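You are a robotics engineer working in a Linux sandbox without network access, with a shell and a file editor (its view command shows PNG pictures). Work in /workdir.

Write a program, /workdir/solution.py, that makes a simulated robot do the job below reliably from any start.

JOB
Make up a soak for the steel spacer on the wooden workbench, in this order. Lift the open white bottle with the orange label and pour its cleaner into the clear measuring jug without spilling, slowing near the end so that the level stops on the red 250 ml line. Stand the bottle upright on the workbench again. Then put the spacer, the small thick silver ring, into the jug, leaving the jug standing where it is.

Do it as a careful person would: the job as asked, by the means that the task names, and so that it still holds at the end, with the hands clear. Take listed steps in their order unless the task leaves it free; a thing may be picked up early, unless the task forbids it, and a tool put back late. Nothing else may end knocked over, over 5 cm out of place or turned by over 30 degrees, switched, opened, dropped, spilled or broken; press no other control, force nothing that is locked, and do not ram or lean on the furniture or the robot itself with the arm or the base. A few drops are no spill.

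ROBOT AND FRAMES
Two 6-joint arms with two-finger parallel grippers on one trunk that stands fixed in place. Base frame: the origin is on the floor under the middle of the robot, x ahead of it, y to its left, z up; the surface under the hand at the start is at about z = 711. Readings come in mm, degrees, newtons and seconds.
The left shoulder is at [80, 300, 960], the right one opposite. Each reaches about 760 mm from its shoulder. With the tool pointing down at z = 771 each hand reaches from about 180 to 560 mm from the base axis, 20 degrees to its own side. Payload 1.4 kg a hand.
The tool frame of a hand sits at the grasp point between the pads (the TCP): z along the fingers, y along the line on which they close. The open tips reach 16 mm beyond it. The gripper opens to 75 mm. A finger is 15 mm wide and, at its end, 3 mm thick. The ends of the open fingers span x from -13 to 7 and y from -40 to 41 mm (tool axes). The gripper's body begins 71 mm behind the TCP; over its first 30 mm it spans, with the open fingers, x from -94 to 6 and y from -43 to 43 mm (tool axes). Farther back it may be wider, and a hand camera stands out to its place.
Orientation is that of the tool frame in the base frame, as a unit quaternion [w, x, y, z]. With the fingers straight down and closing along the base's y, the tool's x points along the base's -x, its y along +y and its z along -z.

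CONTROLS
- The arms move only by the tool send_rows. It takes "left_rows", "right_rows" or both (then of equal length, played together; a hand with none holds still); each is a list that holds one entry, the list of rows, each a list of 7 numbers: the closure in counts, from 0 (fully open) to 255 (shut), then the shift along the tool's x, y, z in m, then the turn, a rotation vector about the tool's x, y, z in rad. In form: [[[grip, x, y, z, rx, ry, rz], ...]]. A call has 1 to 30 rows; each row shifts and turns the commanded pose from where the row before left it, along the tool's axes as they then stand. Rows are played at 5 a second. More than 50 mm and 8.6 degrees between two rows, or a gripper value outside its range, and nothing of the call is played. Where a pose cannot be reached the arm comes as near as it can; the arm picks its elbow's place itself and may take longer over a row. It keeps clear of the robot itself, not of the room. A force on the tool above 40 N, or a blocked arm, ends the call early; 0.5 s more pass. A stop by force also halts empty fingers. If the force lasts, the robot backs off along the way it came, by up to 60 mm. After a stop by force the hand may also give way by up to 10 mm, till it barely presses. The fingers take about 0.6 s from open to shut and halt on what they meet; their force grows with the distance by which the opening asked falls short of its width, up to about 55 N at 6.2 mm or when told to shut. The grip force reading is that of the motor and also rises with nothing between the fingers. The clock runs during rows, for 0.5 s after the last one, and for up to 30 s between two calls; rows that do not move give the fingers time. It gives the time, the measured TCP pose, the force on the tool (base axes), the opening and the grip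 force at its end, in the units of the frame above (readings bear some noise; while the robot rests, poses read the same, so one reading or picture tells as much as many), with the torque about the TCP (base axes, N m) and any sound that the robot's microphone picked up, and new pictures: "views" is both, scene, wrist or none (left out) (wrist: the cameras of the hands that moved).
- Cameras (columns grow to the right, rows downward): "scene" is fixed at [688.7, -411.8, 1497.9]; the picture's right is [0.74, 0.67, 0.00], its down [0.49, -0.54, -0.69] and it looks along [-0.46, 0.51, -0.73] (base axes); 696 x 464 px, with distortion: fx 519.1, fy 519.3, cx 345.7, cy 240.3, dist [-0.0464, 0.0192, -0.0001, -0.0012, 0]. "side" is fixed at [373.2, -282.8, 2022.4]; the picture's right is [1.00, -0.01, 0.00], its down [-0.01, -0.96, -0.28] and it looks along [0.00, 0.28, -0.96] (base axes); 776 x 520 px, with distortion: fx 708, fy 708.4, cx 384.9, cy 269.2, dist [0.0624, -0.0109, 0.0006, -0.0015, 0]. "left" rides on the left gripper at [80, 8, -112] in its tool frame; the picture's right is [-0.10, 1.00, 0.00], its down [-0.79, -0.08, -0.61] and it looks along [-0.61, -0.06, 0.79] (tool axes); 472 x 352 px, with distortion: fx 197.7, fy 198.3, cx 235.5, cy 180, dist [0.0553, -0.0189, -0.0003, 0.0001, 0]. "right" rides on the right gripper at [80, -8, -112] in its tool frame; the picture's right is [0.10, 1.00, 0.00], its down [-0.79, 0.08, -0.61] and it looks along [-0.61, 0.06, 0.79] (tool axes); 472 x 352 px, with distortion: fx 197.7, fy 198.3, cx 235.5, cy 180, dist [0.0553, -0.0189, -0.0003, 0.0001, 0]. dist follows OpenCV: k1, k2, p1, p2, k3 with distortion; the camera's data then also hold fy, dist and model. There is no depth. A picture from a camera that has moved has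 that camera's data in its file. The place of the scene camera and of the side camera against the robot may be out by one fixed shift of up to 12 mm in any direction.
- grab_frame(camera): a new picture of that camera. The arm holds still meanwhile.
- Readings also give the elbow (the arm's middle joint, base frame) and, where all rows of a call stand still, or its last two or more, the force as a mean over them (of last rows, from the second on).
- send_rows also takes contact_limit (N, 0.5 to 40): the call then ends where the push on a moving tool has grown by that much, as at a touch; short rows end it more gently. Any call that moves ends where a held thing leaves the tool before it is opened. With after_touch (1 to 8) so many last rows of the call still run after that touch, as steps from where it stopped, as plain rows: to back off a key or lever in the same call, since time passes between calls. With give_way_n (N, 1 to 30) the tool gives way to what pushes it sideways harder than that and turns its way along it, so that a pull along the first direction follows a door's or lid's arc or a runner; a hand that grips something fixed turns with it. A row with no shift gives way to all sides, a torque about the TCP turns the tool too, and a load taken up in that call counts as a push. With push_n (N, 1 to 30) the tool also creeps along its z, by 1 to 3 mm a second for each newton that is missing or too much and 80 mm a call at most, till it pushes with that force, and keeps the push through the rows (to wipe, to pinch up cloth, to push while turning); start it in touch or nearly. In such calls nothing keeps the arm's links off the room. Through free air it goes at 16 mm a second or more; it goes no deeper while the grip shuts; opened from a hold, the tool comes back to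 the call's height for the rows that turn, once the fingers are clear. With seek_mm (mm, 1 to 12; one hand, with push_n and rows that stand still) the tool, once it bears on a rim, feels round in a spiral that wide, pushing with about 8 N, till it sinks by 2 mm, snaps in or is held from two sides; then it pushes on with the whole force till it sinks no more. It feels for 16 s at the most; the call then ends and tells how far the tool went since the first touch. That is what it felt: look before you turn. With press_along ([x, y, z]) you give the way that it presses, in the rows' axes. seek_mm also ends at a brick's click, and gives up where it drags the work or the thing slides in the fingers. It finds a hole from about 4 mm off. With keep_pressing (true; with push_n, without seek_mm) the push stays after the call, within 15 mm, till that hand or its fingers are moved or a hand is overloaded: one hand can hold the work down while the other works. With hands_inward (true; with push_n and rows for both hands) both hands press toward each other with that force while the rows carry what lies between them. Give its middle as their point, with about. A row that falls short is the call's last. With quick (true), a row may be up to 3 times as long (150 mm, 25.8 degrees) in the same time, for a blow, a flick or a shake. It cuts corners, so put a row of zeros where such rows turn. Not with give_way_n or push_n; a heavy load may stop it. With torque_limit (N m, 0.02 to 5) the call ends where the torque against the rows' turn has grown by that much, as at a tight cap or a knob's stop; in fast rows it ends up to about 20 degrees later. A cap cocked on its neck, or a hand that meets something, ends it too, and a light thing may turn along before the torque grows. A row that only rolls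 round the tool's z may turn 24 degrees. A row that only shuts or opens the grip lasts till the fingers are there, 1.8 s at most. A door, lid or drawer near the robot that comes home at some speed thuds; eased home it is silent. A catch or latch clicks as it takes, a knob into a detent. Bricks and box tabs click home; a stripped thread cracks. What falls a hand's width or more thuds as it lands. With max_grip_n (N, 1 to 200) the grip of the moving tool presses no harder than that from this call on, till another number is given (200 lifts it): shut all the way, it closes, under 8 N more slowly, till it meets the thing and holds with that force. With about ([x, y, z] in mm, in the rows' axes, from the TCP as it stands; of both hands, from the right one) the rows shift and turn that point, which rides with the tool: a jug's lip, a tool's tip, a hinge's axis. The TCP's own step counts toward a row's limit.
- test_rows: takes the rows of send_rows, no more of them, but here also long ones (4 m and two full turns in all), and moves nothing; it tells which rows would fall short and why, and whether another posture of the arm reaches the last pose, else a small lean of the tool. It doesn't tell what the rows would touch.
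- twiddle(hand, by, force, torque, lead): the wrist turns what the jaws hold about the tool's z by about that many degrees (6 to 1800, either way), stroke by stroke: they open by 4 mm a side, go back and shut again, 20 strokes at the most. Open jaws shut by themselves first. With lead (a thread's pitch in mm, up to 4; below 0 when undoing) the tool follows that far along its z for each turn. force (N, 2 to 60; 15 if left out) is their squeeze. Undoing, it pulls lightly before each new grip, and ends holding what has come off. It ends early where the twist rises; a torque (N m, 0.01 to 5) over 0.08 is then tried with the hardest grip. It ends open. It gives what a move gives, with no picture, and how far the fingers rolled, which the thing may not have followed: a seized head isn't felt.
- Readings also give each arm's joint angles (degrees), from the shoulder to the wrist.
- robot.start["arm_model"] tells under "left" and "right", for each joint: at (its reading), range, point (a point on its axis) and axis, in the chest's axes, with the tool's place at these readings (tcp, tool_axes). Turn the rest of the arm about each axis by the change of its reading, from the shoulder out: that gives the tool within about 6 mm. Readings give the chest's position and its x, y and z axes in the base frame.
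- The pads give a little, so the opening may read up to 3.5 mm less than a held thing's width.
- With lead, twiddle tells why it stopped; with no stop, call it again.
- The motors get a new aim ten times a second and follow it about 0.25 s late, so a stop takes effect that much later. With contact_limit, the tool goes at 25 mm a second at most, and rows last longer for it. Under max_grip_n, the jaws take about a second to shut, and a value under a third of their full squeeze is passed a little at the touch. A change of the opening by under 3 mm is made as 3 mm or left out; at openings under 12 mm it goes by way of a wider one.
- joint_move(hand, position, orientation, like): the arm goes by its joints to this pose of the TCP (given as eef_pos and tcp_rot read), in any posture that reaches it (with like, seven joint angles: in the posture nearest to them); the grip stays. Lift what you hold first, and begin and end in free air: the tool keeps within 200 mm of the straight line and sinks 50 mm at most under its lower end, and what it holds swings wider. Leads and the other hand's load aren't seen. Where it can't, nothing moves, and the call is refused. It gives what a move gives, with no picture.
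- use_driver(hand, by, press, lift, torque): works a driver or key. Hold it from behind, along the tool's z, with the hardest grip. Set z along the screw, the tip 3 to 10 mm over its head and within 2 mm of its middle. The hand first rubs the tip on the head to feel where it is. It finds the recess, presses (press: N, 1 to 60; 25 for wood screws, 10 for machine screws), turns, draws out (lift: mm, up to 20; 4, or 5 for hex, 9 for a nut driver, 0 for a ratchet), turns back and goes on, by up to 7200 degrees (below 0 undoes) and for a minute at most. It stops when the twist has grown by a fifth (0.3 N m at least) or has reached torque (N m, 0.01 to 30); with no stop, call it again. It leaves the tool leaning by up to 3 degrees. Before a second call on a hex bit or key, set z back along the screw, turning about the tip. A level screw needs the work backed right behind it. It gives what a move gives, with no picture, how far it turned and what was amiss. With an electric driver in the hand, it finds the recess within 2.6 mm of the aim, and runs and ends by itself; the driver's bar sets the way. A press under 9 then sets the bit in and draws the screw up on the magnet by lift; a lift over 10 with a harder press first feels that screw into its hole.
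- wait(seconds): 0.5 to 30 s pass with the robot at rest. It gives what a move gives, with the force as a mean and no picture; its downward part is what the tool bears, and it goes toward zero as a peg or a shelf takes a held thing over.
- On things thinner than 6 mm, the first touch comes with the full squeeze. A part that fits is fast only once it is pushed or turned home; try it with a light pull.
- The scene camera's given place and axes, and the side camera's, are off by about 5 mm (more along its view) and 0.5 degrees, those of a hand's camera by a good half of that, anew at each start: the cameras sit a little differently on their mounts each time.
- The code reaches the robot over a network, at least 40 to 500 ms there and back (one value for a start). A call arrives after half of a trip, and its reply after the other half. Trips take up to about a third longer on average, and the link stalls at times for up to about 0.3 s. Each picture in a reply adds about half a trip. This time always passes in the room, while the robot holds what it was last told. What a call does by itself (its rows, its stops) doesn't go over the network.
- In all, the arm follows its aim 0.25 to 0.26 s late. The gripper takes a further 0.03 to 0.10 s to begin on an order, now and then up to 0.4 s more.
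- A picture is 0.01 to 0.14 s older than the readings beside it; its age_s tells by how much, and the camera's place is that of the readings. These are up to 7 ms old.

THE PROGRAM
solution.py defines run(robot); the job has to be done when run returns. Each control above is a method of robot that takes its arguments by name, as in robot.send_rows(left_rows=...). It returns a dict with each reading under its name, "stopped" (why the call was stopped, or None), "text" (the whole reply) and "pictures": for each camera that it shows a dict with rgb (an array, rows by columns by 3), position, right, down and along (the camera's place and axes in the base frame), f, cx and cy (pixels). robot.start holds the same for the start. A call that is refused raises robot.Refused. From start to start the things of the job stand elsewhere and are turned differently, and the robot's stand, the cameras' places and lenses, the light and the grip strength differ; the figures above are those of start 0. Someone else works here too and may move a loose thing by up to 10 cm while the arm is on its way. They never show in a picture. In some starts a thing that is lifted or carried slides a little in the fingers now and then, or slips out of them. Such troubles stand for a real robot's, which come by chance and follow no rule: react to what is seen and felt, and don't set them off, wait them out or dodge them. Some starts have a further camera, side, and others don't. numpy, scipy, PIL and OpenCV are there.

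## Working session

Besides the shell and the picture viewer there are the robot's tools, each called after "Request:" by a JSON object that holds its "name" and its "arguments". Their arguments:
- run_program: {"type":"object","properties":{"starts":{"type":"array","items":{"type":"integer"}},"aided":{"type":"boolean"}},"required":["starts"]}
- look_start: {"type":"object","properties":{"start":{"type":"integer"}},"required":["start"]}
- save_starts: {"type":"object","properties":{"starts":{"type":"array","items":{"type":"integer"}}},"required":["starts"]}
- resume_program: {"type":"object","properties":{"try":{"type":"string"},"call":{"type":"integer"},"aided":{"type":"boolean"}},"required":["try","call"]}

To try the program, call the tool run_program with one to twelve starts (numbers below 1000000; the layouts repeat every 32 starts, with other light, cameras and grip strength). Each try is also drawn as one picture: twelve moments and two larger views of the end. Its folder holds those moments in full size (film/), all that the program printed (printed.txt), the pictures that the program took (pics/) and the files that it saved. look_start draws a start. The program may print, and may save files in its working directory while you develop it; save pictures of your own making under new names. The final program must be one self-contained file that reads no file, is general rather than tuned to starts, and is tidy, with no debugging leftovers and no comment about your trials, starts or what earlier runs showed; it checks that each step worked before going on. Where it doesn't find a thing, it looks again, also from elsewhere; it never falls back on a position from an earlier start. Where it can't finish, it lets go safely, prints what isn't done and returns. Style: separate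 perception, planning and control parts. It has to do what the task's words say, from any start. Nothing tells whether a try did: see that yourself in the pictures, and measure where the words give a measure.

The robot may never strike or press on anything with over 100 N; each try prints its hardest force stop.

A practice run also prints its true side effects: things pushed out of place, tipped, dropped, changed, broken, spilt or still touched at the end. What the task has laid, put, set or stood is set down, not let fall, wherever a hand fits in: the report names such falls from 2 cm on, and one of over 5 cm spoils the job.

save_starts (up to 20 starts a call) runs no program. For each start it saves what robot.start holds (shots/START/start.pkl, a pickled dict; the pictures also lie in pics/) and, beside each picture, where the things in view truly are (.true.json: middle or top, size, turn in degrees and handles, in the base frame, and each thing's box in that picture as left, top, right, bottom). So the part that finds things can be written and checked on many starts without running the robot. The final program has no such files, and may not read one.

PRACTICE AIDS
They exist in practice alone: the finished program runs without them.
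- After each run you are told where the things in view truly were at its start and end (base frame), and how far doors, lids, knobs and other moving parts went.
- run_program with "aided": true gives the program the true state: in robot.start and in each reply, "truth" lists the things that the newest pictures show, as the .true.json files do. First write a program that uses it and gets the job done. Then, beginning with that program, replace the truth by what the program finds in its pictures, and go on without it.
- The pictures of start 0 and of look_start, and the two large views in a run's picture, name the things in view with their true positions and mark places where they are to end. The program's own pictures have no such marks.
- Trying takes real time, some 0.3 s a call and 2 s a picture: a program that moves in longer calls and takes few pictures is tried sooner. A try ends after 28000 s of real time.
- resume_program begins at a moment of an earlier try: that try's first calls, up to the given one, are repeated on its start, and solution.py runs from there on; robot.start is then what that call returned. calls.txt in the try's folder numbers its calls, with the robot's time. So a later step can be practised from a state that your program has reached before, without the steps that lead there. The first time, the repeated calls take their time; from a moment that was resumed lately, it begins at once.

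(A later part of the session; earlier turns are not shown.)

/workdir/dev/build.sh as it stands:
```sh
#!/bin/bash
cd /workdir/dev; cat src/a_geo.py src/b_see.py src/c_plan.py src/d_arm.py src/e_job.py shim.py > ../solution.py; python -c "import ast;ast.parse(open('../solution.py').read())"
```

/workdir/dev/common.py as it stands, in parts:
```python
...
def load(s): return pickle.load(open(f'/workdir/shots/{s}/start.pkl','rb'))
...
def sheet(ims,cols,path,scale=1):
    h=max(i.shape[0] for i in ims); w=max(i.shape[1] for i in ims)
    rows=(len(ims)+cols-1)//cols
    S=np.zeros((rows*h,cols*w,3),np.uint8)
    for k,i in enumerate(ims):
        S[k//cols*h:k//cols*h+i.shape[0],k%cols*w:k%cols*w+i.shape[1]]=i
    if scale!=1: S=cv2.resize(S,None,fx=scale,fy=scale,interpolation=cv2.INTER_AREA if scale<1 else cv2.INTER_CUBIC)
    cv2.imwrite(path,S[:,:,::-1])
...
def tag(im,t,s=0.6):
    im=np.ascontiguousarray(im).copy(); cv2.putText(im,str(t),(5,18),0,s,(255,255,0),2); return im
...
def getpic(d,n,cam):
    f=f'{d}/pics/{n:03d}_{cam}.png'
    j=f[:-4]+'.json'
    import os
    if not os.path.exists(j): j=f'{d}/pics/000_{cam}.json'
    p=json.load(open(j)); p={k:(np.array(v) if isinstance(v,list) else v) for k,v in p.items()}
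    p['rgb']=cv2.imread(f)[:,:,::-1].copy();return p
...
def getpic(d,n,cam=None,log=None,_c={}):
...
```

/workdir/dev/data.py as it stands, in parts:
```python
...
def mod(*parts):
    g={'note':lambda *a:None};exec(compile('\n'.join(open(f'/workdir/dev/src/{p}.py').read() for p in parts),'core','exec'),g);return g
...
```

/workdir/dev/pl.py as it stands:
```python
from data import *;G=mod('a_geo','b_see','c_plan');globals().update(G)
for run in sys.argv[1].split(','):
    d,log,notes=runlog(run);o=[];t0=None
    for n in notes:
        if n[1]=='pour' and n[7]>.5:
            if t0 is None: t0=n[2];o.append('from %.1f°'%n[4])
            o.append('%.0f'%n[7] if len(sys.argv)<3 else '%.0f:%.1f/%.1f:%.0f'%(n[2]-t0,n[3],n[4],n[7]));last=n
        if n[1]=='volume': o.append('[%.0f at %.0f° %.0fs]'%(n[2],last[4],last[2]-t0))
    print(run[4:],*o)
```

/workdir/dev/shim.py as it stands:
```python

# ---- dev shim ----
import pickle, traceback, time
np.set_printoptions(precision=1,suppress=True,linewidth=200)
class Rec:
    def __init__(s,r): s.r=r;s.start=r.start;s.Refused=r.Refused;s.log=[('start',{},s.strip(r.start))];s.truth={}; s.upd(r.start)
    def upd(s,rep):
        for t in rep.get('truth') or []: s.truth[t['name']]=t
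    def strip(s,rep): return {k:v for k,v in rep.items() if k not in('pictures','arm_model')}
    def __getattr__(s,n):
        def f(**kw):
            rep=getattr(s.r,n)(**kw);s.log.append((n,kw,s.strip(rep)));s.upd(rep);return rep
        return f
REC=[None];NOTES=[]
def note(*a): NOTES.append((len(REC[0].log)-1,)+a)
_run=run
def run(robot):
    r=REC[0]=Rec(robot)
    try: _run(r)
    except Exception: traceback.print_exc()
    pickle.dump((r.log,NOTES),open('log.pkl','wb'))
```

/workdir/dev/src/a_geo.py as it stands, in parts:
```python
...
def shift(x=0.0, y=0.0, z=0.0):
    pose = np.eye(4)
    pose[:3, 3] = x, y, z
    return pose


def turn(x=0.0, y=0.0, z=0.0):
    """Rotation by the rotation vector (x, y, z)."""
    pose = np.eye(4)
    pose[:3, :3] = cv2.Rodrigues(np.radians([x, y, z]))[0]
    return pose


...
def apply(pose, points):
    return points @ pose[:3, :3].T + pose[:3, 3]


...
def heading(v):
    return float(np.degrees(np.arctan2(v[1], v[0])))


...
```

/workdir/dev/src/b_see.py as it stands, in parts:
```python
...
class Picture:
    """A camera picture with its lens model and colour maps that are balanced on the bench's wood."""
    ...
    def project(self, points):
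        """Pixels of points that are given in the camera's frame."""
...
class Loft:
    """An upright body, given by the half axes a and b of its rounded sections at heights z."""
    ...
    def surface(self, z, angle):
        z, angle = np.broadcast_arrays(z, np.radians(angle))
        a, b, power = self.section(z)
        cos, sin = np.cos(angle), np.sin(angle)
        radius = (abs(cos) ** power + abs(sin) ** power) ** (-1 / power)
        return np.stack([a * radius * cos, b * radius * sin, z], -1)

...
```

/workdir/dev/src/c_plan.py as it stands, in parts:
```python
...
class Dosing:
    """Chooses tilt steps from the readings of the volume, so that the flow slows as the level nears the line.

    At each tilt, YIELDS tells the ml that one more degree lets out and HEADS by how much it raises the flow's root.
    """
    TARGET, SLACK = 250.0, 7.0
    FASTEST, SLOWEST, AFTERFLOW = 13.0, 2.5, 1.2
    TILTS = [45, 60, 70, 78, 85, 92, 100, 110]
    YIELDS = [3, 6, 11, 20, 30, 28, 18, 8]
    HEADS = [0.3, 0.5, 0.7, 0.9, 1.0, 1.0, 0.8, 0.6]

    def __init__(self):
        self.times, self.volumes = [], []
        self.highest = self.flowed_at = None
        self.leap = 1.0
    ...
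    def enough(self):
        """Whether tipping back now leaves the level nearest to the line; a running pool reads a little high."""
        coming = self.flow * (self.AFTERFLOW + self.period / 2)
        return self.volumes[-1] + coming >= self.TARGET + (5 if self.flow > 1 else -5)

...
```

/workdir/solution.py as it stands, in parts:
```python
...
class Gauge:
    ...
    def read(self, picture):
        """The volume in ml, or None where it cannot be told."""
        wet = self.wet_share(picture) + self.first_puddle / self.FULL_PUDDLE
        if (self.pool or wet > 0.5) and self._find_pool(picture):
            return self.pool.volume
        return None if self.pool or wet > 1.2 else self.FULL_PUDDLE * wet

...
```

```bash
cd /workdir/dev; export OMP_NUM_THREADS=1; python pl.py 022_start112 | cut -c1-1500; cat > t41.py <<'E'
from data import *;G=mod('a_geo','b_see','c_plan');globals().update(G)
ims=[]
for d in sorted(glob.glob('/workdir/runs/%s_*'%sys.argv[1])):
    log,notes=pickle.load(open(d+'/log.pkl','rb'))
    v=[n for n in notes if n[1]=='volume']
    if not v: continue
    g=[n for n in notes if n[1]=='gauge' and n[0]<=v[-1][0]][-1]
    p=getpic(d,g[0]);P=Picture(p,False);seen=turn(*g[3][:3])@g[2]@shift(*g[3][3:6])
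    c=P.project(apply(seen,np.array([0,0,30.])))
    im=cv2.resize(cv2.getRectSubPix(p['rgb'],(110,90),tuple(map(float,c))),None,fx=3.4,fy=3.4,interpolation=cv2.INTER_CUBIC)[::-1,::-1]
    im=(255*(im/255.)**0.6).astype(np.uint8)
    ims.append(tag(im,'%s %.0f'%(d.split('start')[-1],v[-1][2])))
sheet(ims,4,'/workdir/v/a.png')
E
python t41.py 022
```

```text
start112 from 87.3° 19 70 118 144 168 194 220 236 [239 at 91° 14s] 239 238 238 239 240 243 246 250 255 [261 at 91° 40s]
```

View /workdir/v/a.png

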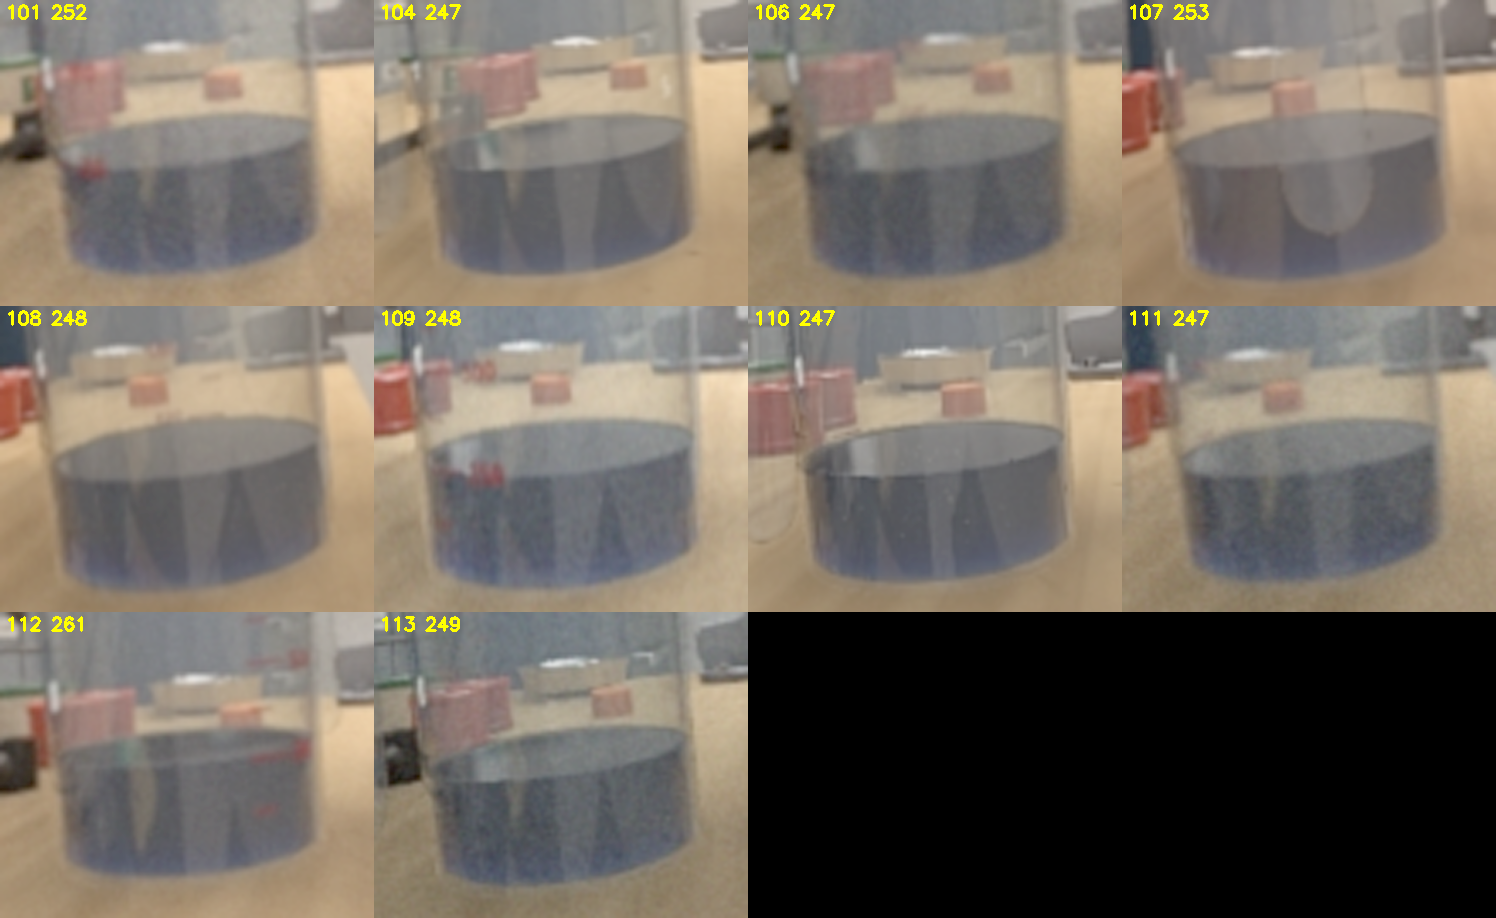

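```bash
cd /workdir/dev; export OMP_NUM_THREADS=1; python pl.py $(cd ../runs; ls -d 018_* 019_* 021_* 022_* | tr '\n' ',' | sed 's/,$//') 2>&1 | cut -c1-260
```

```text
start15 from 88.5° 1 10 16 16 21 108 133 147 150 152 156 162 171 179 194 207 224 235 244 [248 at 95° 26s]
start16 from 86.6° 1 8 21 42 51 61 80 99 110 124 139 155 171 187 199 210 218 227 235 231 239 246 [249 at 94° 22s]
start17 from 87.7° 2 9 25 36 49 64 91 109 130 148 170 185 199 215 226 237 245 [244 at 95° 21s]
start18 from 88.5° 8 19 38 41 60 68 89 108 121 133 148 168 181 194 206 217 225 233 240 246 [250 at 95° 20s]
start19 from 85.7° 2 12 28 48 68 98 127 162 189 211 223 232 234 239 242 249 251 [253 at 93° 31s]
start20 from 86.1° 3 11 25 44 53 69 93 110 132 145 161 176 189 201 215 227 236 243 [243 at 93° 20s] 242 242 243 244 246 249 253 [257 at 93° 34s]
start21 from 83.6° 1 5 14 26 39 47 59 79 100 116 124 137 152 162 177 192 206 213 225 235 243 [245 at 90° 19s]
start22 from 81.6° 1 2 2 7 22 52 52 59 69 92 110 126 141 148 170 175 186 201 212 224 234 240 249 [252 at 90° 22s]
start23 from 84.3° 2 9 25 41 49 65 87 110 126 143 158 170 192 207 222 234 [237 at 91° 18s] 237 237 237 237 237 238 243 247 249 252 [250 at 90° 36s]
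start24 from 81.6° 2 2 2 2 16 56 79 104 124 149 168 192 203 217 228 238 242 248 [247 at 89° 24s]
start19 from 86.6° 3 13 32 42 68 103 127 156 178 205 226 242 [246 at 93° 21s]
start21 from 84.7° 5 16 33 42 50 61 79 103 113 124 137 150 166 173 195 205 213 224 232 237 242 247 [246 at 90° 20s]
start27 from 81.4° 1 1 1 1 1 1 8 24 40 50 73 93 123 150 164 180 197 213 226 238 [242 at 92° 26s] 243 248 [248 at 92° 36s]
start28 from 86.8° 7 21 44 59 61 72 95 110 118 132 143 157 164 179 191 207 219 228 235 243 [243 at 92° 18s]
start29 from 84.0° 1 7 16 29 42 51 61 80 108 127 140 155 167 184 197 209 219 228 237 243 [246 at 91° 20s]
start30 from 84.8° 2 10 23 38 49 62 89 110 121 135 150 167 179 194 206 218 229 236 246 [247 at 91° 20s]
start31 from 87.2° 2 9 22 37 46 60 78 103 112 122 135 149 161 170 189 200 210 222 236 [241 at 94° 17s] 241 241 241 246 248 251 [250 at 93° 29s]
start33 from 81.1° 2 2 2 2 3 9 26 42 63 88 110 135 163 183 203 219 232 241 248 [245 at 91° 28s]
start34 from 81.5° 12 13 13 13 [18 at 84° 3s] 18 17 18 [18 at 82° 12s] 17 17 18 17 17 17 17 [18 at 84° 25s] 18 18 17 17 17 17 17 [18 at 85° 38s] 18 17 17 18 17 17 17 [18 at 85° 52s] 18 18 17 17 18 18 [18 at 85° 64s] 1 7 13 57 68 78 91 101 117 122 143 163 172 1
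start35 from 85.3° 1 8 22 32 43 58 79 104 122 138 152 166 184 199 211 221 233 242 [245 at 92° 20s]
start100 from 83.9° 1 9 23 42 49 70 88 109 126 140 167 181 194 204 219 231 241 [242 at 90° 20s] 242 242 242 242 242 243 245 251 [250 at 90° 36s]
start101
start102 from 85.5° 2 16 32 45 73 106 127 160 188 211 225 236 231 235 244 250 [251 at 92° 30s]
start103 from 89.0° 5 17 31 51 60 79 102 116 133 154 164 180 197 215 229 240 [243 at 95° 17s]
start104
start105 from 80.0° 6 18 35 56 78 108 136 156 175 194 210 223 234 243 [245 at 86° 18s]
start30 from 85.4° 4 15 28 42 55 74 99 114 131 144 160 175 190 204 217 225 234 236 244 250 [252 at 92° 22s]
start34 from 84.3° 1 7 18 33 42 48 68 79 101 115 127 145 158 173 184 195 205 214 224 232 237 243 247 [246 at 91° 22s]
start101 from 87.5° 3 15 30 42 61 88 105 130 157 180 199 217 226 236 244 249 [252 at 94° 24s]
start104 from 87.2° 1 11 25 40 50 61 76 100 112 123 135 153 164 179 192 202 210 219 226 234 239 245 [247 at 94° 21s]
start106 from 84.4° 3 16 32 45 59 80 98 115 132 149 158 173 189 207 221 231 240 247 [247 at 90° 20s]
start107 from 86.3° 5 17 34 51 71 96 122 143 167 193 214 229 239 [240 at 92° 20s] 240 240 240 240 240 240 240 241 242 244 247 256 [253 at 93° 48s]
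start108 from 83.3° 6 18 36 50 75 111 139 162 193 213 232 244 [248 at 89° 22s]
start109 from 87.6° 13 74 96 120 138 156 165 178 193 205 220 231 241 [248 at 91° 17s]
start110 from 86.9° 5 19 40 51 66 79 102 117 135 153 172 184 201 211 223 231 238 246 [247 at 93° 20s]
start111 from 84.9° 3 13 27 39 61 84 106 122 142 163 180 195 207 221 232 244 [247 at 92° 20s]
start112 from 87.3° 19 70 118 144 168 194 220 236 [239 at 91° 14s] 239 238 238 239 240 243 246 250 255 [261 at 91° 40s]
start113 from 86.0° 4 18 34 47 59 79 98 120 142 164 175 192 203 219 229 239 247 [249 at 92° 20s]
```

```bash
cd /workdir/dev; export OMP_NUM_THREADS=1; cat > t42.py <<'E'
"""unwrap the jug's near wall in the last gauge pictures; red line height vs waterline height"""
from data import *;G=mod('a_geo','b_see','c_plan');globals().update(G)
ims=[]
for d in sorted(sum([glob.glob('/workdir/runs/%s_*'%r) for r in sys.argv[1].split(',')],[])):
    log,notes=pickle.load(open(d+'/log.pkl','rb'))
    v=[n for n in notes if n[1]=='volume']
    if not v: continue
    gs=[n for n in notes if n[1]=='gauge' and n[0]<=v[-1][0]][-3:];g=gs[-1]
    rgb=np.mean([getpic(d,n[0])['rgb'].astype(np.float32) for n in gs],0)
    P=Picture(getpic(d,g[0]),False);seen=turn(*g[3][:3])@g[2]@shift(*g[3][3:6]);eye=inv(seen)[:3,3]
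    z=np.arange(60,15,-.25)[:,None];an=heading(eye)+np.arange(-62,62,.5)[None]
    W=Loft([4,145],[48,48+.078*141]);px=P.project(apply(seen,W.surface(z,an))).astype(np.float32)
    U=cv2.remap(rgb,px,None,cv2.INTER_CUBIC)
    red=U[...,0]-U[...,1];red=red-cv2.blur(red,(1,41));band=cv2.blur(red,(31,3))[60:130]
    r,c=np.unravel_index(band.argmax(),band.shape)
    if band.max()<9: continue
    cs=np.s_[max(c-20,0):c+20];prof=np.maximum(red[60+r-16:60+r+17,cs].mean(1),0)**2;zr=prof@z[60+r-16:60+r+17,0]/prof.sum()
    # waterline: strongest bright-over-dark step, per column block away from the mark, as a plane through the block centres
    B=cv2.blur(U.sum(-1),(15,1));st=B[:-4]-B[4:];zz=z[2:-2,0];cols=np.arange(15,235,6)
    zw=np.array([zz[70+st[70:115,k].argmax()] for k in cols]);ok=abs(cols-c)>28;A=np.c_[np.ones(len(cols)),cols/100]
    for _ in range(4):
        co=np.linalg.lstsq(A[ok],zw[ok],rcond=None)[0];ok=(abs(cols-c)>28)&(abs(zw-A@co)<max(.6,1.5*np.median(abs(zw-A@co))))
    w=co@[1,c/100]
    print(d.split('/')[-1],'gauge %.0f red %.1f water %.1f -> %.0f ml'%(v[-1][2],zr,w,250+8.03*(w-zr)),'score %.0f col %d'%(band.max(),c))
    im=(255*(np.clip(U,0,255)/255.)**0.7).astype(np.uint8);im=np.ascontiguousarray(im)
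    for zz_,col in((zr,(255,0,0)),(w,(0,255,0))): y=int((60-zz_)*4);cv2.line(im,(0,y),(8,y),col);cv2.line(im,(240,y),(248,y),col)
    ims.append(tag(im,'%s %.0f'%(d.split('start')[-1],v[-1][2])))
sheet(ims,5,'/workdir/v/a.png',1.1)
E
python t42.py 018,019,021,022
```

```text
018_start16 gauge 249 red 36.6 water 36.6 -> 249 ml score 10 col 196
018_start22 gauge 252 red 37.0 water 36.5 -> 246 ml score 13 col 109
019_start31 gauge 250 red 37.0 water 36.1 -> 243 ml score 18 col 71
021_start103 gauge 243 red 36.0 water 35.3 -> 244 ml score 10 col 247
022_start101 gauge 252 red 35.6 water 36.3 -> 256 ml score 12 col 42
022_start109 gauge 248 red 36.0 water 36.1 -> 251 ml score 13 col 67
022_start112 gauge 261 red 36.4 water 38.2 -> 264 ml score 14 col 247
```

View /workdir/v/a.png

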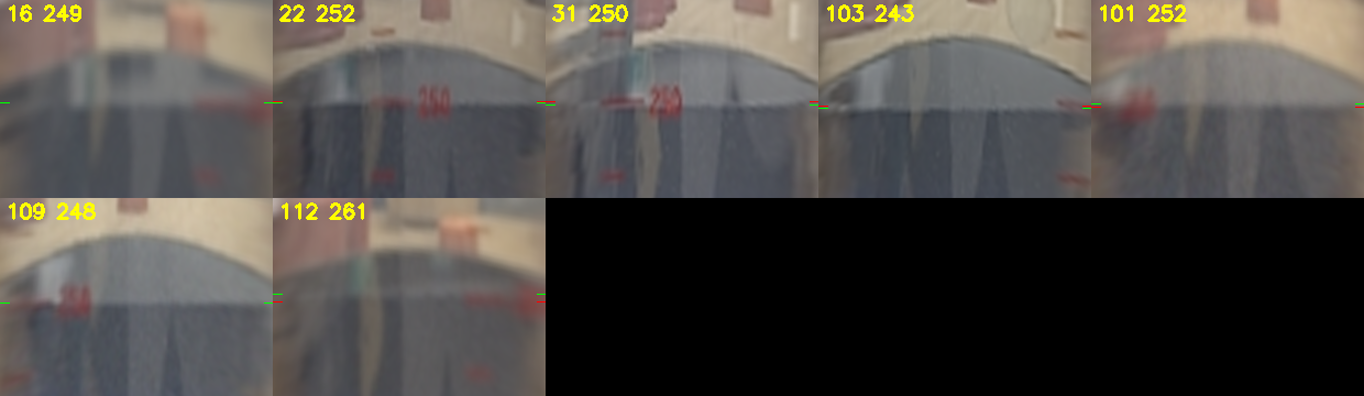

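```bash
cd /workdir/dev; export OMP_NUM_THREADS=1; cat > sub.py <<'E'
def sub(f,a,b):
    s=open('/workdir/dev/src/'+f).read(); assert s.count(a)==1,(f,a,s.count(a)); open('/workdir/dev/src/'+f,'w').write(s.replace(a,b))
E
python - <<'E'
from sub import sub
sub('c_plan.py','13.0, 2.5, 1.2','13.0, 2.5, 0.5')
sub('c_plan.py','''nearest to the line; a running pool reads a little high."""''','''nearest to the line."""''')
sub('c_plan.py','self.TARGET + (5 if self.flow > 1 else -5)','self.TARGET - (0 if self.flow > 1 else 4)')
s=open('shim.py').read()
s=s.replace("def run(robot):\n","NOSIDE=False\ndef run(robot):\n    if NOSIDE: robot.start['pictures'].pop('side',None)\n")
open('shim.py','w').write(s)
E
bash build.sh; echo "NOSIDE=True" >> ../solution.py; tail -8 ../solution.py
```

```text
NOSIDE=False
def run(robot):
    if NOSIDE: robot.start['pictures'].pop('side',None)
    r=REC[0]=Rec(robot)
    try: _run(r)
    except Exception: traceback.print_exc()
    pickle.dump((r.log,NOTES),open('log.pkl','wb'))
NOSIDE=True
```

Request:
{"name": "run_program", "arguments": {"starts": [114,115,116,117,118,119,120,133]}}

```text
start 114: the program ran to its end; ended at 230 s after 216 calls; force stops 0; side effects: none; picture: runs/023_start114/film.png
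truly, at the start (base frame, mm): bath cleaner bottle middle [488.0, -232.0, 835.0], turned -33.0 degrees; measuring jug middle [527.0, 47.0, 783.0], turned 78.0 degrees; wooden workbench top [710.0, -87.0, 711.0], turned -90.0 degrees; thick steel spacer middle [589.0, 306.0, 720.0], turned -141.0 degrees; lid middle [550.0, -380.0, 723.0], turned -90.0 degrees; red test probe middle [650.0, 503.0, 722.0], turned 90.0 degrees; two-core probe lead middle [718.0, 343.0, 714.0]; long end link nut middle [650.0, 45.0, 759.0], turned -90.0 degrees; vice jaw middle [360.0, -670.0, 781.0], slid to 0.0 (shut 0.0, open 80.0); red bar bush middle [660.0, -260.0, 733.0], turned -90.0 degrees; vice screw bar middle [285.0, -670.0, 757.0], turned to 0.0 degrees (shut 0.0, open 200.0); red bar bush middle [670.0, -350.0, 733.0], turned -90.0 degrees
truly, at the end (base frame, mm): bath cleaner bottle middle [498.0, -236.0, 835.0], turned 50.0 degrees; measuring jug middle [526.0, 46.0, 783.0], turned 76.0 degrees; wooden workbench top [710.0, -87.0, 711.0], turned -90.0 degrees; thick steel spacer middle [517.0, 32.0, 724.0], turned -173.0 degrees; vice jaw middle [360.0, -670.0, 781.0], slid to 0.0 (shut 0.0, open 80.0); vice screw bar middle [285.0, -670.0, 757.0], turned to 0.0 degrees (shut 0.0, open 200.0); lid middle [550.0, -380.0, 723.0], turned -90.0 degrees
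truly, parts that move: vice jaw slides from 0 (shut) to 80 (open) mm: 0 at the start, 0 to 0 on the way, 0 at the end; vice screw bar turns from 0 (shut) to 200 (open) degrees: 0 at the start, 0 to 0 on the way, 0 at the end; parts bath run key slides from 0 (shut) to 2 (open) mm: -0 at the start, -0 to -0 on the way, -0 at the end; parts scale tare button slides from 0 (shut) to 2 (open) mm: -0 at the start, -0 to -0 on the way, -0 at the end; test supply power key slides from 0 (shut) to 2 (open) mm: -0 at the start, -0 to -0 on the way, -0 at the end
The jug holds 246 ml.

start 115: the program ran to its end; ended at 204 s after 218 calls; force stops 0; side effects: none; picture: runs/023_start115/film.png
truly, at the start (base frame, mm): bath cleaner bottle middle [406.0, -146.0, 835.0], turned 150.0 degrees; measuring jug middle [499.0, 15.0, 783.0], turned 16.0 degrees; wooden workbench top [710.0, -87.0, 711.0], turned -90.0 degrees; thick steel spacer middle [536.0, 141.0, 720.0], turned 108.0 degrees; lid middle [550.0, -380.0, 723.0], turned -90.0 degrees; red bar bush middle [660.0, -260.0, 733.0], turned -90.0 degrees; red bar bush middle [670.0, -350.0, 733.0], turned -90.0 degrees; red test probe middle [650.0, 503.0, 722.0], turned 90.0 degrees; two-core probe lead middle [718.0, 343.0, 714.0]; long end link nut middle [650.0, 45.0, 759.0], turned -90.0 degrees; vice jaw middle [360.0, -670.0, 781.0], slid to 0.0 (shut 0.0, open 80.0); short end link nut middle [715.0, -110.0, 759.0], turned 90.0 degrees; long end link middle [650.0, -56.0, 742.0], turned -90.0 degrees; vice screw bar middle [285.0, -670.0, 757.0], turned to 0.0 degrees (shut 0.0, open 200.0); grease tub lid middle [780.0, -430.0, 760.0], turned -90.0 degrees; grease tub middle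 [780.0, -430.0, 736.0], turned -90.0 degrees
truly, at the end (base frame, mm): bath cleaner bottle middle [422.0, -146.0, 835.0], turned 62.0 degrees; measuring jug middle [499.0, 15.0, 783.0], turned 16.0 degrees; wooden workbench top [710.0, -87.0, 711.0], turned -90.0 degrees; thick steel spacer middle [467.0, 24.0, 724.0], turned 171.0 degrees; vice jaw middle [360.0, -670.0, 781.0], slid to 0.0 (shut 0.0, open 80.0); vice screw bar middle [285.0, -670.0, 757.0], turned to 0.0 degrees (shut 0.0, open 200.0); lid middle [550.0, -380.0, 723.0], turned -90.0 degrees
truly, parts that move: vice jaw slides from 0 (shut) to 80 (open) mm: 0 at the start, 0 to 0 on the way, 0 at the end; vice screw bar turns from 0 (shut) to 200 (open) degrees: 0 at the start, 0 to 0 on the way, 0 at the end; parts bath run key slides from 0 (shut) to 2 (open) mm: -0 at the start, -0 to -0 on the way, -0 at the end; parts scale tare button slides from 0 (shut) to 2 (open) mm: -0 at the start, -0 to -0 on the way, -0 at the end; test supply power key slides from 0 (shut) to 2 (open) mm: -0 at the start, -0 to -0 on the way, -0 at the end
The jug holds 252 ml.

start 116: the program ran to its end; ended at 1137 s after 623 calls; force stops 0; side effects: cleaner tipped; spilled 206 ml or g; cleaner was dropped, not set down; something was spilt; picture: runs/023_start116/film.png
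truly, at the start (base frame, mm): bath cleaner bottle middle [439.0, -302.0, 835.0], turned -8.0 degrees; measuring jug middle [465.0, -13.0, 783.0], turned 33.0 degrees; wooden workbench top [660.0, -137.0, 711.0], turned -90.0 degrees; thick steel spacer middle [334.0, 126.0, 720.0], turned -167.0 degrees; vice jaw middle [310.0, -720.0, 781.0], slid to 0.0 (shut 0.0, open 80.0); vice screw bar middle [235.0, -720.0, 757.0], turned to 0.0 degrees (shut 0.0, open 200.0); lid middle [500.0, -430.0, 723.0], turned -90.0 degrees; red test probe middle [600.0, 453.0, 722.0], turned 90.0 degrees; two-core probe lead middle [668.0, 293.0, 714.0]; steel parts dish middle [590.0, -670.0, 732.0], turned -90.0 degrees; long end link nut middle [600.0, -5.0, 759.0], turned -90.0 degrees; test supply power key middle [755.0, 374.0, 738.0], slid to -0.0 (shut 0.0, open 2.0); red bar bush middle [620.0, -400.0, 733.0], turned -90.0 degrees; red bar bush middle [610.0, -310.0, 733.0], turned -90.0 degrees
truly, at the end (base frame, mm): bath cleaner bottle middle [70.0, -352.0, 31.0], turned -85.0 degrees; measuring jug middle [465.0, -13.0, 783.0], turned 33.0 degrees; wooden workbench top [660.0, -137.0, 711.0], turned -90.0 degrees; thick steel spacer middle [334.0, 126.0, 720.0], turned -167.0 degrees; lid middle [500.0, -430.0, 723.0], turned -90.0 degrees; vice jaw middle [310.0, -720.0, 781.0], slid to 0.0 (shut 0.0, open 80.0); vice screw bar middle [235.0, -720.0, 757.0], turned to 0.0 degrees (shut 0.0, open 200.0); red test probe middle [600.0, 453.0, 722.0], turned 90.0 degrees; red bar bush middle [620.0, -400.0, 733.0], turned -90.0 degrees; red bar bush middle [610.0, -310.0, 733.0], turned -90.0 degrees
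truly, parts that move: vice jaw slides from 0 (shut) to 80 (open) mm: 0 at the start, 0 to 0 on the way, 0 at the end; vice screw bar turns from 0 (shut) to 200 (open) degrees: 0 at the start, 0 to 0 on the way, 0 at the end; test supply power key slides from 0 (shut) to 2 (open) mm: -0 at the start, -0 to -0 on the way, -0 at the end; parts bath run key slides from 0 (shut) to 2 (open) mm: -0 at the start, -0 to -0 on the way, -0 at the end; parts scale tare button slides from 0 (shut) to 2 (open) mm: -0 at the start, -0 to -0 on the way, -0 at the end
Starting the step again: the bottle gives no more.
Starting the step again: the bottle gives no more.
Starting the step again: the bottle is not seen where it was.
Starting the step again: the bottle is not seen where it was.
Starting the step again: the bottle is not seen where it was.
Starting the step again: the bottle is not seen where it was.
Starting the step again: the bottle is not seen where it was.
Starting the step again: the bottle is not seen where it was.
Starting the step again: the bottle is not seen where it was.
Starting the step again: the bottle is not seen where it was.
Starting the step again: the bottle is not seen where it was.
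Starting the step again: the fingers missed the bottle's neck.
Starting the step again: the bottle is not seen where it was.
Starting the step again: the bottle is not seen where it was.
Starting the step again: the bottle is not seen where it was.
Not done: pour the cleaner up to the 250 ml line; stand the bottle on the bench; put the spacer into the jug.

start 117: the program ran to its end; ended at 228 s after 199 calls; force stops 0; side effects: none; picture: runs/023_start117/film.png
truly, at the start (base frame, mm): bath cleaner bottle middle [410.0, -222.0, 835.0], turned 113.0 degrees; measuring jug middle [490.0, 57.0, 783.0], turned -18.0 degrees; wooden workbench top [710.0, -137.0, 711.0], turned -90.0 degrees; thick steel spacer middle [530.0, 198.0, 720.0], turned 45.0 degrees; lid middle [550.0, -430.0, 723.0], turned -90.0 degrees; red bar bush middle [660.0, -310.0, 733.0], turned -90.0 degrees; red bar bush middle [670.0, -400.0, 733.0], turned -90.0 degrees; short end link nut middle [715.0, -160.0, 759.0], turned 90.0 degrees; long end link middle [650.0, -106.0, 742.0], turned -90.0 degrees; short end link middle [715.0, -84.0, 742.0], turned 90.0 degrees; red test probe middle [650.0, 453.0, 722.0], turned 90.0 degrees; grease tub lid middle [780.0, -480.0, 760.0], turned -90.0 degrees; long end link nut middle [650.0, -5.0, 759.0], turned -90.0 degrees; grease tub middle [780.0, -480.0, 736.0], turned -90.0 degrees; two-core probe lead middle [718.0, 293.0, 714.0]; parts bath run key middle [839.0, -228.0, 741.0], slid to -0.0 (shut 0.0, open 2.0)
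truly, at the end (base frame, mm): bath cleaner bottle middle [421.0, -221.0, 835.0], turned 59.0 degrees; measuring jug middle [490.0, 57.0, 783.0], turned -18.0 degrees; wooden workbench top [710.0, -137.0, 711.0], turned -90.0 degrees; thick steel spacer middle [462.0, 72.0, 724.0], turned 108.0 degrees; lid middle [550.0, -430.0, 723.0], turned -90.0 degrees; vice jaw middle [360.0, -720.0, 781.0], slid to 0.0 (shut 0.0, open 80.0); vice screw bar middle [285.0, -720.0, 757.0], turned to 0.0 degrees (shut 0.0, open 200.0)
truly, parts that move: parts bath run key slides from 0 (shut) to 2 (open) mm: -0 at the start, -0 to -0 on the way, -0 at the end; vice jaw slides from 0 (shut) to 80 (open) mm: 0 at the start, 0 to 0 on the way, 0 at the end; test supply power key slides from 0 (shut) to 2 (open) mm: -0 at the start, -0 to -0 on the way, -0 at the end; vice screw bar turns from 0 (shut) to 200 (open) degrees: 0 at the start, 0 to 0 on the way, 0 at the end; parts scale tare button slides from 0 (shut) to 2 (open) mm: -0 at the start, -0 to -0 on the way, -0 at the end
The jug holds 245 ml.

start 118: the program ran to its end; ended at 242 s after 211 calls; force stops 0; side effects: none; picture: runs/023_start118/film.png
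truly, at the start (base frame, mm): bath cleaner bottle middle [347.0, -182.0, 835.0], turned 165.0 degrees; measuring jug middle [410.0, 120.0, 783.0], turned -161.0 degrees; wooden workbench top [660.0, -37.0, 711.0], turned -90.0 degrees; thick steel spacer middle [396.0, 248.0, 720.0], turned 55.0 degrees; lid middle [500.0, -330.0, 723.0], turned -90.0 degrees; red bar bush middle [620.0, -300.0, 733.0], turned -90.0 degrees; red bar bush middle [610.0, -210.0, 733.0], turned -90.0 degrees; long end link nut middle [600.0, 95.0, 759.0], turned -90.0 degrees; two-core probe lead middle [668.0, 393.0, 714.0]; vice jaw middle [310.0, -620.0, 781.0], slid to 0.0 (shut 0.0, open 80.0); red test probe middle [600.0, 553.0, 722.0], turned 90.0 degrees; grease tub lid middle [730.0, -380.0, 760.0], turned -90.0 degrees; steel parts dish middle [590.0, -570.0, 732.0], turned -90.0 degrees; grease tub middle [730.0, -380.0, 736.0], turned -90.0 degrees; short end link nut middle [665.0, -60.0, 759.0], turned 90.0 degrees; long end link middle [600.0, -6.0, 742.0], turned -90.0 degrees
truly, at the end (base frame, mm): bath cleaner bottle middle [355.0, -185.0, 835.0], turned -118.0 degrees; measuring jug middle [410.0, 120.0, 783.0], turned -161.0 degrees; wooden workbench top [660.0, -37.0, 711.0], turned -90.0 degrees; thick steel spacer middle [417.0, 133.0, 724.0], turned 109.0 degrees; vice jaw middle [310.0, -620.0, 781.0], slid to 0.0 (shut 0.0, open 80.0); vice screw bar middle [235.0, -620.0, 757.0], turned to 0.0 degrees (shut 0.0, open 200.0); lid middle [500.0, -330.0, 723.0], turned -90.0 degrees; red test probe middle [600.0, 553.0, 722.0], turned 90.0 degrees; steel parts dish middle [590.0, -570.0, 732.0], turned -90.0 degrees; red bar bush middle [620.0,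 -300.0, 733.0], turned -90.0 degrees
truly, parts that move: vice jaw slides from 0 (shut) to 80 (open) mm: 0 at the start, 0 to 0 on the way, 0 at the end; parts scale tare button slides from 0 (shut) to 2 (open) mm: -0 at the start, -0 to -0 on the way, -0 at the end; test supply power key slides from 0 (shut) to 2 (open) mm: -0 at the start, -0 to -0 on the way, -0 at the end; vice screw bar turns from 0 (shut) to 200 (open) degrees: 0 at the start, 0 to 0 on the way, 0 at the end; parts bath run key slides from 0 (shut) to 2 (open) mm: -0 at the start, -0 to -0 on the way, -0 at the end
The jug holds 245 ml.

start 119: the program ran to its end; ended at 321 s after 228 calls; force stops 0; side effects: none; picture: runs/023_start119/film.png
truly, at the start (base frame, mm): bath cleaner bottle middle [381.0, -282.0, 835.0], turned 170.0 degrees; measuring jug middle [419.0, 38.0, 783.0], turned -4.0 degrees; wooden workbench top [660.0, -87.0, 711.0], turned -90.0 degrees; thick steel spacer middle [394.0, 242.0, 720.0], turned 29.0 degrees; lid middle [500.0, -380.0, 723.0], turned -90.0 degrees; red bar bush middle [610.0, -260.0, 733.0], turned -90.0 degrees; red bar bush middle [620.0, -350.0, 733.0], turned -90.0 degrees; short end link nut middle [665.0, -110.0, 759.0], turned 90.0 degrees; grease tub lid middle [730.0, -430.0, 760.0], turned -90.0 degrees; grease tub middle [730.0, -430.0, 736.0], turned -90.0 degrees; long end link middle [600.0, -56.0, 742.0], turned -90.0 degrees; two-core probe lead middle [668.0, 343.0, 714.0]; red test probe middle [600.0, 503.0, 722.0], turned 90.0 degrees; short end link middle [665.0, -34.0, 742.0], turned 90.0 degrees; parts bath run key middle [789.0, -178.0, 741.0], slid to -0.0 (shut 0.0, open 2.0); long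 end link nut middle [600.0, 45.0, 759.0], turned -90.0 degrees
truly, at the end (base frame, mm): bath cleaner bottle middle [391.0, -281.0, 835.0], turned -126.0 degrees; measuring jug middle [419.0, 38.0, 783.0], turned -4.0 degrees; wooden workbench top [660.0, -87.0, 711.0], turned -90.0 degrees; thick steel spacer middle [401.0, 43.0, 724.0], turned -7.0 degrees; vice jaw middle [310.0, -670.0, 781.0], slid to 0.0 (shut 0.0, open 80.0); lid middle [500.0, -380.0, 723.0], turned -90.0 degrees; vice screw bar middle [235.0, -670.0, 757.0], turned to 0.0 degrees (shut 0.0, open 200.0); red test probe middle [600.0, 503.0, 722.0], turned 90.0 degrees; red bar bush middle [620.0, -350.0, 733.0], turned -90.0 degrees; red bar bush middle [610.0, -260.0, 733.0], turned -90.0 degrees
truly, parts that move: parts bath run key slides from 0 (shut) to 2 (open) mm: -0 at the start, -0 to -0 on the way, -0 at the end; vice screw bar turns from 0 (shut) to 200 (open) degrees: 0 at the start, 0 to 0 on the way, 0 at the end; test supply power key slides from 0 (shut) to 2 (open) mm: -0 at the start, -0 to -0 on the way, -0 at the end; parts scale tare button slides from 0 (shut) to 2 (open) mm: -0 at the start, -0 to -0 on the way, -0 at the end; vice jaw slides from 0 (shut) to 80 (open) mm: 0 at the start, 0 to 0 on the way, 0 at the end
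The jug holds 247 ml.

start 120: the program ran to its end; ended at 223 s after 216 calls; force stops 0; side effects: none; picture: runs/023_start120/film.png
truly, at the start (base frame, mm): bath cleaner bottle middle [392.0, -244.0, 835.0], turned 156.0 degrees; measuring jug middle [500.0, -26.0, 783.0], turned -15.0 degrees; wooden workbench top [710.0, -137.0, 711.0], turned -90.0 degrees; thick steel spacer middle [557.0, 91.0, 720.0], turned 96.0 degrees; lid middle [550.0, -430.0, 723.0], turned -90.0 degrees; red bar bush middle [660.0, -310.0, 733.0], turned -90.0 degrees; red bar bush middle [670.0, -400.0, 733.0], turned -90.0 degrees; short end link nut middle [715.0, -160.0, 759.0], turned 90.0 degrees; long end link middle [650.0, -106.0, 742.0], turned -90.0 degrees; short end link middle [715.0, -84.0, 742.0], turned 90.0 degrees; grease tub lid middle [780.0, -480.0, 760.0], turned -90.0 degrees; long end link nut middle [650.0, -5.0, 759.0], turned -90.0 degrees; two-core probe lead middle [718.0, 293.0, 714.0]; grease tub middle [780.0, -480.0, 736.0], turned -90.0 degrees; parts bath run key middle [839.0, -228.0, 741.0], slid to -0.0 (shut 0.0, open 2.0); steel parts dish middle [640.0, -670.0, 732.0], turned -90.0 degrees
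truly, at the end (base frame, mm): bath cleaner bottle middle [404.0, -241.0, 835.0], turned -131.0 degrees; measuring jug middle [500.0, -26.0, 783.0], turned -15.0 degrees; wooden workbench top [710.0, -137.0, 711.0], turned -90.0 degrees; thick steel spacer middle [476.0, -9.0, 724.0], turned 151.0 degrees; lid middle [550.0, -430.0, 723.0], turned -90.0 degrees; vice jaw middle [360.0, -720.0, 781.0], slid to 0.0 (shut 0.0, open 80.0); vice screw bar middle [285.0, -720.0, 757.0], turned to 0.0 degrees (shut 0.0, open 200.0)
truly, parts that move: parts bath run key slides from 0 (shut) to 2 (open) mm: -0 at the start, -0 to -0 on the way, -0 at the end; vice jaw slides from 0 (shut) to 80 (open) mm: 0 at the start, 0 to 0 on the way, 0 at the end; vice screw bar turns from 0 (shut) to 200 (open) degrees: 0 at the start, 0 to 0 on the way, 0 at the end; parts scale tare button slides from 0 (shut) to 2 (open) mm: -0 at the start, -0 to -0 on the way, -0 at the end; test supply power key slides from 0 (shut) to 2 (open) mm: -0 at the start, -0 to -0 on the way, -0 at the end
The jug holds 244 ml.

start 133: the program ran to its end; ended at 208 s after 200 calls; force stops 0; side effects: none; picture: runs/023_start133/film.png
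truly, at the start (base frame, mm): bath cleaner bottle middle [471.0, -285.0, 835.0], turned 173.0 degrees; measuring jug middle [505.0, 28.0, 783.0], turned 148.0 degrees; wooden workbench top [710.0, -87.0, 711.0], turned -90.0 degrees; thick steel spacer middle [466.0, 252.0, 720.0], turned -171.0 degrees; lid middle [550.0, -380.0, 723.0], turned -90.0 degrees; red test probe middle [650.0, 503.0, 722.0], turned 90.0 degrees; two-core probe lead middle [718.0, 343.0, 714.0]; long end link nut middle [650.0, 45.0, 759.0], turned -90.0 degrees; red bar bush middle [660.0, -260.0, 733.0], turned -90.0 degrees; vice jaw middle [360.0, -670.0, 781.0], slid to 0.0 (shut 0.0, open 80.0); vice screw bar middle [285.0, -670.0, 757.0], turned to 0.0 degrees (shut 0.0, open 200.0); red bar bush middle [670.0, -350.0, 733.0], turned -90.0 degrees
truly, at the end (base frame, mm): bath cleaner bottle middle [479.0, -287.0, 835.0], turned -147.0 degrees; measuring jug middle [505.0, 28.0, 783.0], turned 148.0 degrees; wooden workbench top [710.0, -87.0, 711.0], turned -90.0 degrees; thick steel spacer middle [529.0, 17.0, 724.0], turned 164.0 degrees; vice jaw middle [360.0, -670.0, 781.0], slid to 0.0 (shut 0.0, open 80.0); vice screw bar middle [285.0, -670.0, 757.0], turned to 0.0 degrees (shut 0.0, open 200.0); lid middle [550.0, -380.0, 723.0], turned -90.0 degrees
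truly, parts that move: vice jaw slides from 0 (shut) to 80 (open) mm: 0 at the start, 0 to 0 on the way, 0 at the end; vice screw bar turns from 0 (shut) to 200 (open) degrees: 0 at the start, 0 to 0 on the way, 0 at the end; parts bath run key slides from 0 (shut) to 2 (open) mm: -0 at the start, -0 to -0 on the way, -0 at the end; parts scale tare button slides from 0 (shut) to 2 (open) mm: -0 at the start, -0 to -0 on the way, -0 at the end; test supply power key slides from 0 (shut) to 2 (open) mm: -0 at the start, -0 to -0 on the way, -0 at the end
The jug holds 246 ml.
```

```bash
cd /workdir/dev; export OMP_NUM_THREADS=1; python tl.py 023_start116 | cut -c1-3500; python pl.py 023_start116 | cut -c1-1200
```

```text
== 023_start116
5 find jug [432, -34, 0] 0 find bottle [423, -319, 171] 0 plan -8.7 48.7 | 8 b q0.74 t2 [437,-312,709] | 12 b q0.67 t2 [437,-310,710] | 17 neck 36.3 | 23 find jug [434, -35, 0] 0 find bottle [425, -318, -132] 0 plan 47.6 0.00 | 26 b q0.47 t2 [435,-321,729] | 29 b q0.26 t3 [430,-306,736] | 32 b q0.41 t4 [437,-300,745] | 36 b q0.35 t3 [440,-299,742] | 41 body 58.2 | 42 find jug [432, -33, 0] 0 | 47 j q0.34 t4 [446,-26,714] | 53 j q0.32 t4 [445,-27,717] | 56 weight 5.8 | 59 held q0.17 | 76 held q0.16 | 100 held q0.11 | 130 held q0.10 | 146 trouble the bottle gives no more | 151 find jug [437, -36, 0] 0 | 156 j q0.11 t2 [450,-29,701] | 162 j q0.09 t2 [451,-30,702] | 164 weight 5.8 | 167 held q0.16 | 184 held q0.13 | 208 held q0.13 | 240 held q0.10 | 256 trouble the bottle gives no more | 265 find jug [435, -35, 0] 0 | 285 find bottle [285, 12, 1] UNSURE 4 plan 1.6 71.6 | 288 b q0.16 t7 [297,-61,714] trouble the bottle is not seen where it was | 290 find jug [436, -36, 0] 0 | 310 find bottle [310, 234, 106] UNSURE 4 plan 106.0 -26.1 | 313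 b q0.16 t2 [309,241,714] trouble the bottle is not seen where it was | 315 find jug [435, -35, 0] 0 | 335 find bottle [283, 12, -8] UNSURE 4 plan -8.4 81.8 | 338 b q0.14 t7 [293,-53,716] trouble the bottle is not seen where it was | 340 find jug [435, -36, 0] 0 | 360 find bottle [283, 14, 1] UNSURE 4 plan 1.9 71.8 | 363 b q0.18 t9 [298,-63,715] trouble the bottle is not seen where it was | 365 find jug [432, -36, 0] 0 | 385 find bottle [280, 2, -95] UNSURE 4 plan 84.2 0.00 | 388 b q0.32 t2 [243,6,709] | 393 b q0.25 t1 [236,9,707] | 398 b q0.19 t2 [230,8,708] trouble the bottle is not seen where it was | 401 find jug [433, -38, 0] 0 | 421 find bottle [290, 167, 88] UNSURE 4 plan 88.7 0.00 | 424 b q0.31 t2 [265,186,711] | 429 b q0.20 t1 [270,191,711] trouble the bottle is not seen where it was | 431 find jug [436, -39, 0] 0 | 451 find bottle [282, 9, -110] UNSURE 4 plan 69.6 0.00 | 454 b q0.20 t3 [265,13,706] trouble the bottle is not seen where it was | 456 find jug [433, -40, 0] 0 | 476 find bottle [281, 9, -6] UNSURE 4 plan -6.8 80.3 | 479 b q0.15 t7 [292,-53,718] trouble the bottle is not seen where it was | 481 find jug [433, -39, 0] 0 | 501 find bottle [335, 203, -15] UNSURE 4 plan 164.5 -88.2 | 504 b q0.12 t4 [319,237,734] trouble the bottle is not seen where it was | 506 find jug [433, -39, 0] 0 | 526 find bottle [269, 188, 113] UNSURE 4 plan 113.3 -27.5 | 529 b q0.29 t3 [221,194,713] | 534 b q0.23 t3 [217,204,719] | 539 neck 0.00 trouble the fingers missed the bottle's neck | 544 find jug [434, -40, 0] 0 | 564 find bottle [304, 257, 107] UNSURE 4 plan 107.8 -26.5 | 567 b q0.22 t6 [327,291,740] | 572 b q0.20 t4 [328,281,728] trouble the bottle is not seen where it was | 574 find jug [434, -40, 0] 0 | 594 find bottle [279, 7, -6] UNSURE 4 plan -6.4 83.9 | 597 b q0.12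 t6 [291,-48,715] trouble the bottle is not seen where it was | 599 find jug [431, -40, 0] 0 | 619 find bottle [282, 8, -7] UNSURE 4 plan -7.3 80.5 | 622 b q0.15 t5 [267,-46,704] trouble the bottle is not seen where it was | 
start116 from 110.5° 3 17 70 70 70 69 69 69 70 70 70 69 70 70 70 70 70 69 70 70 70 70 70 70 70 70 70 69 70 69 69 69 69 69 69 69 69 69 69 69 69 70 70 69 69 70
```

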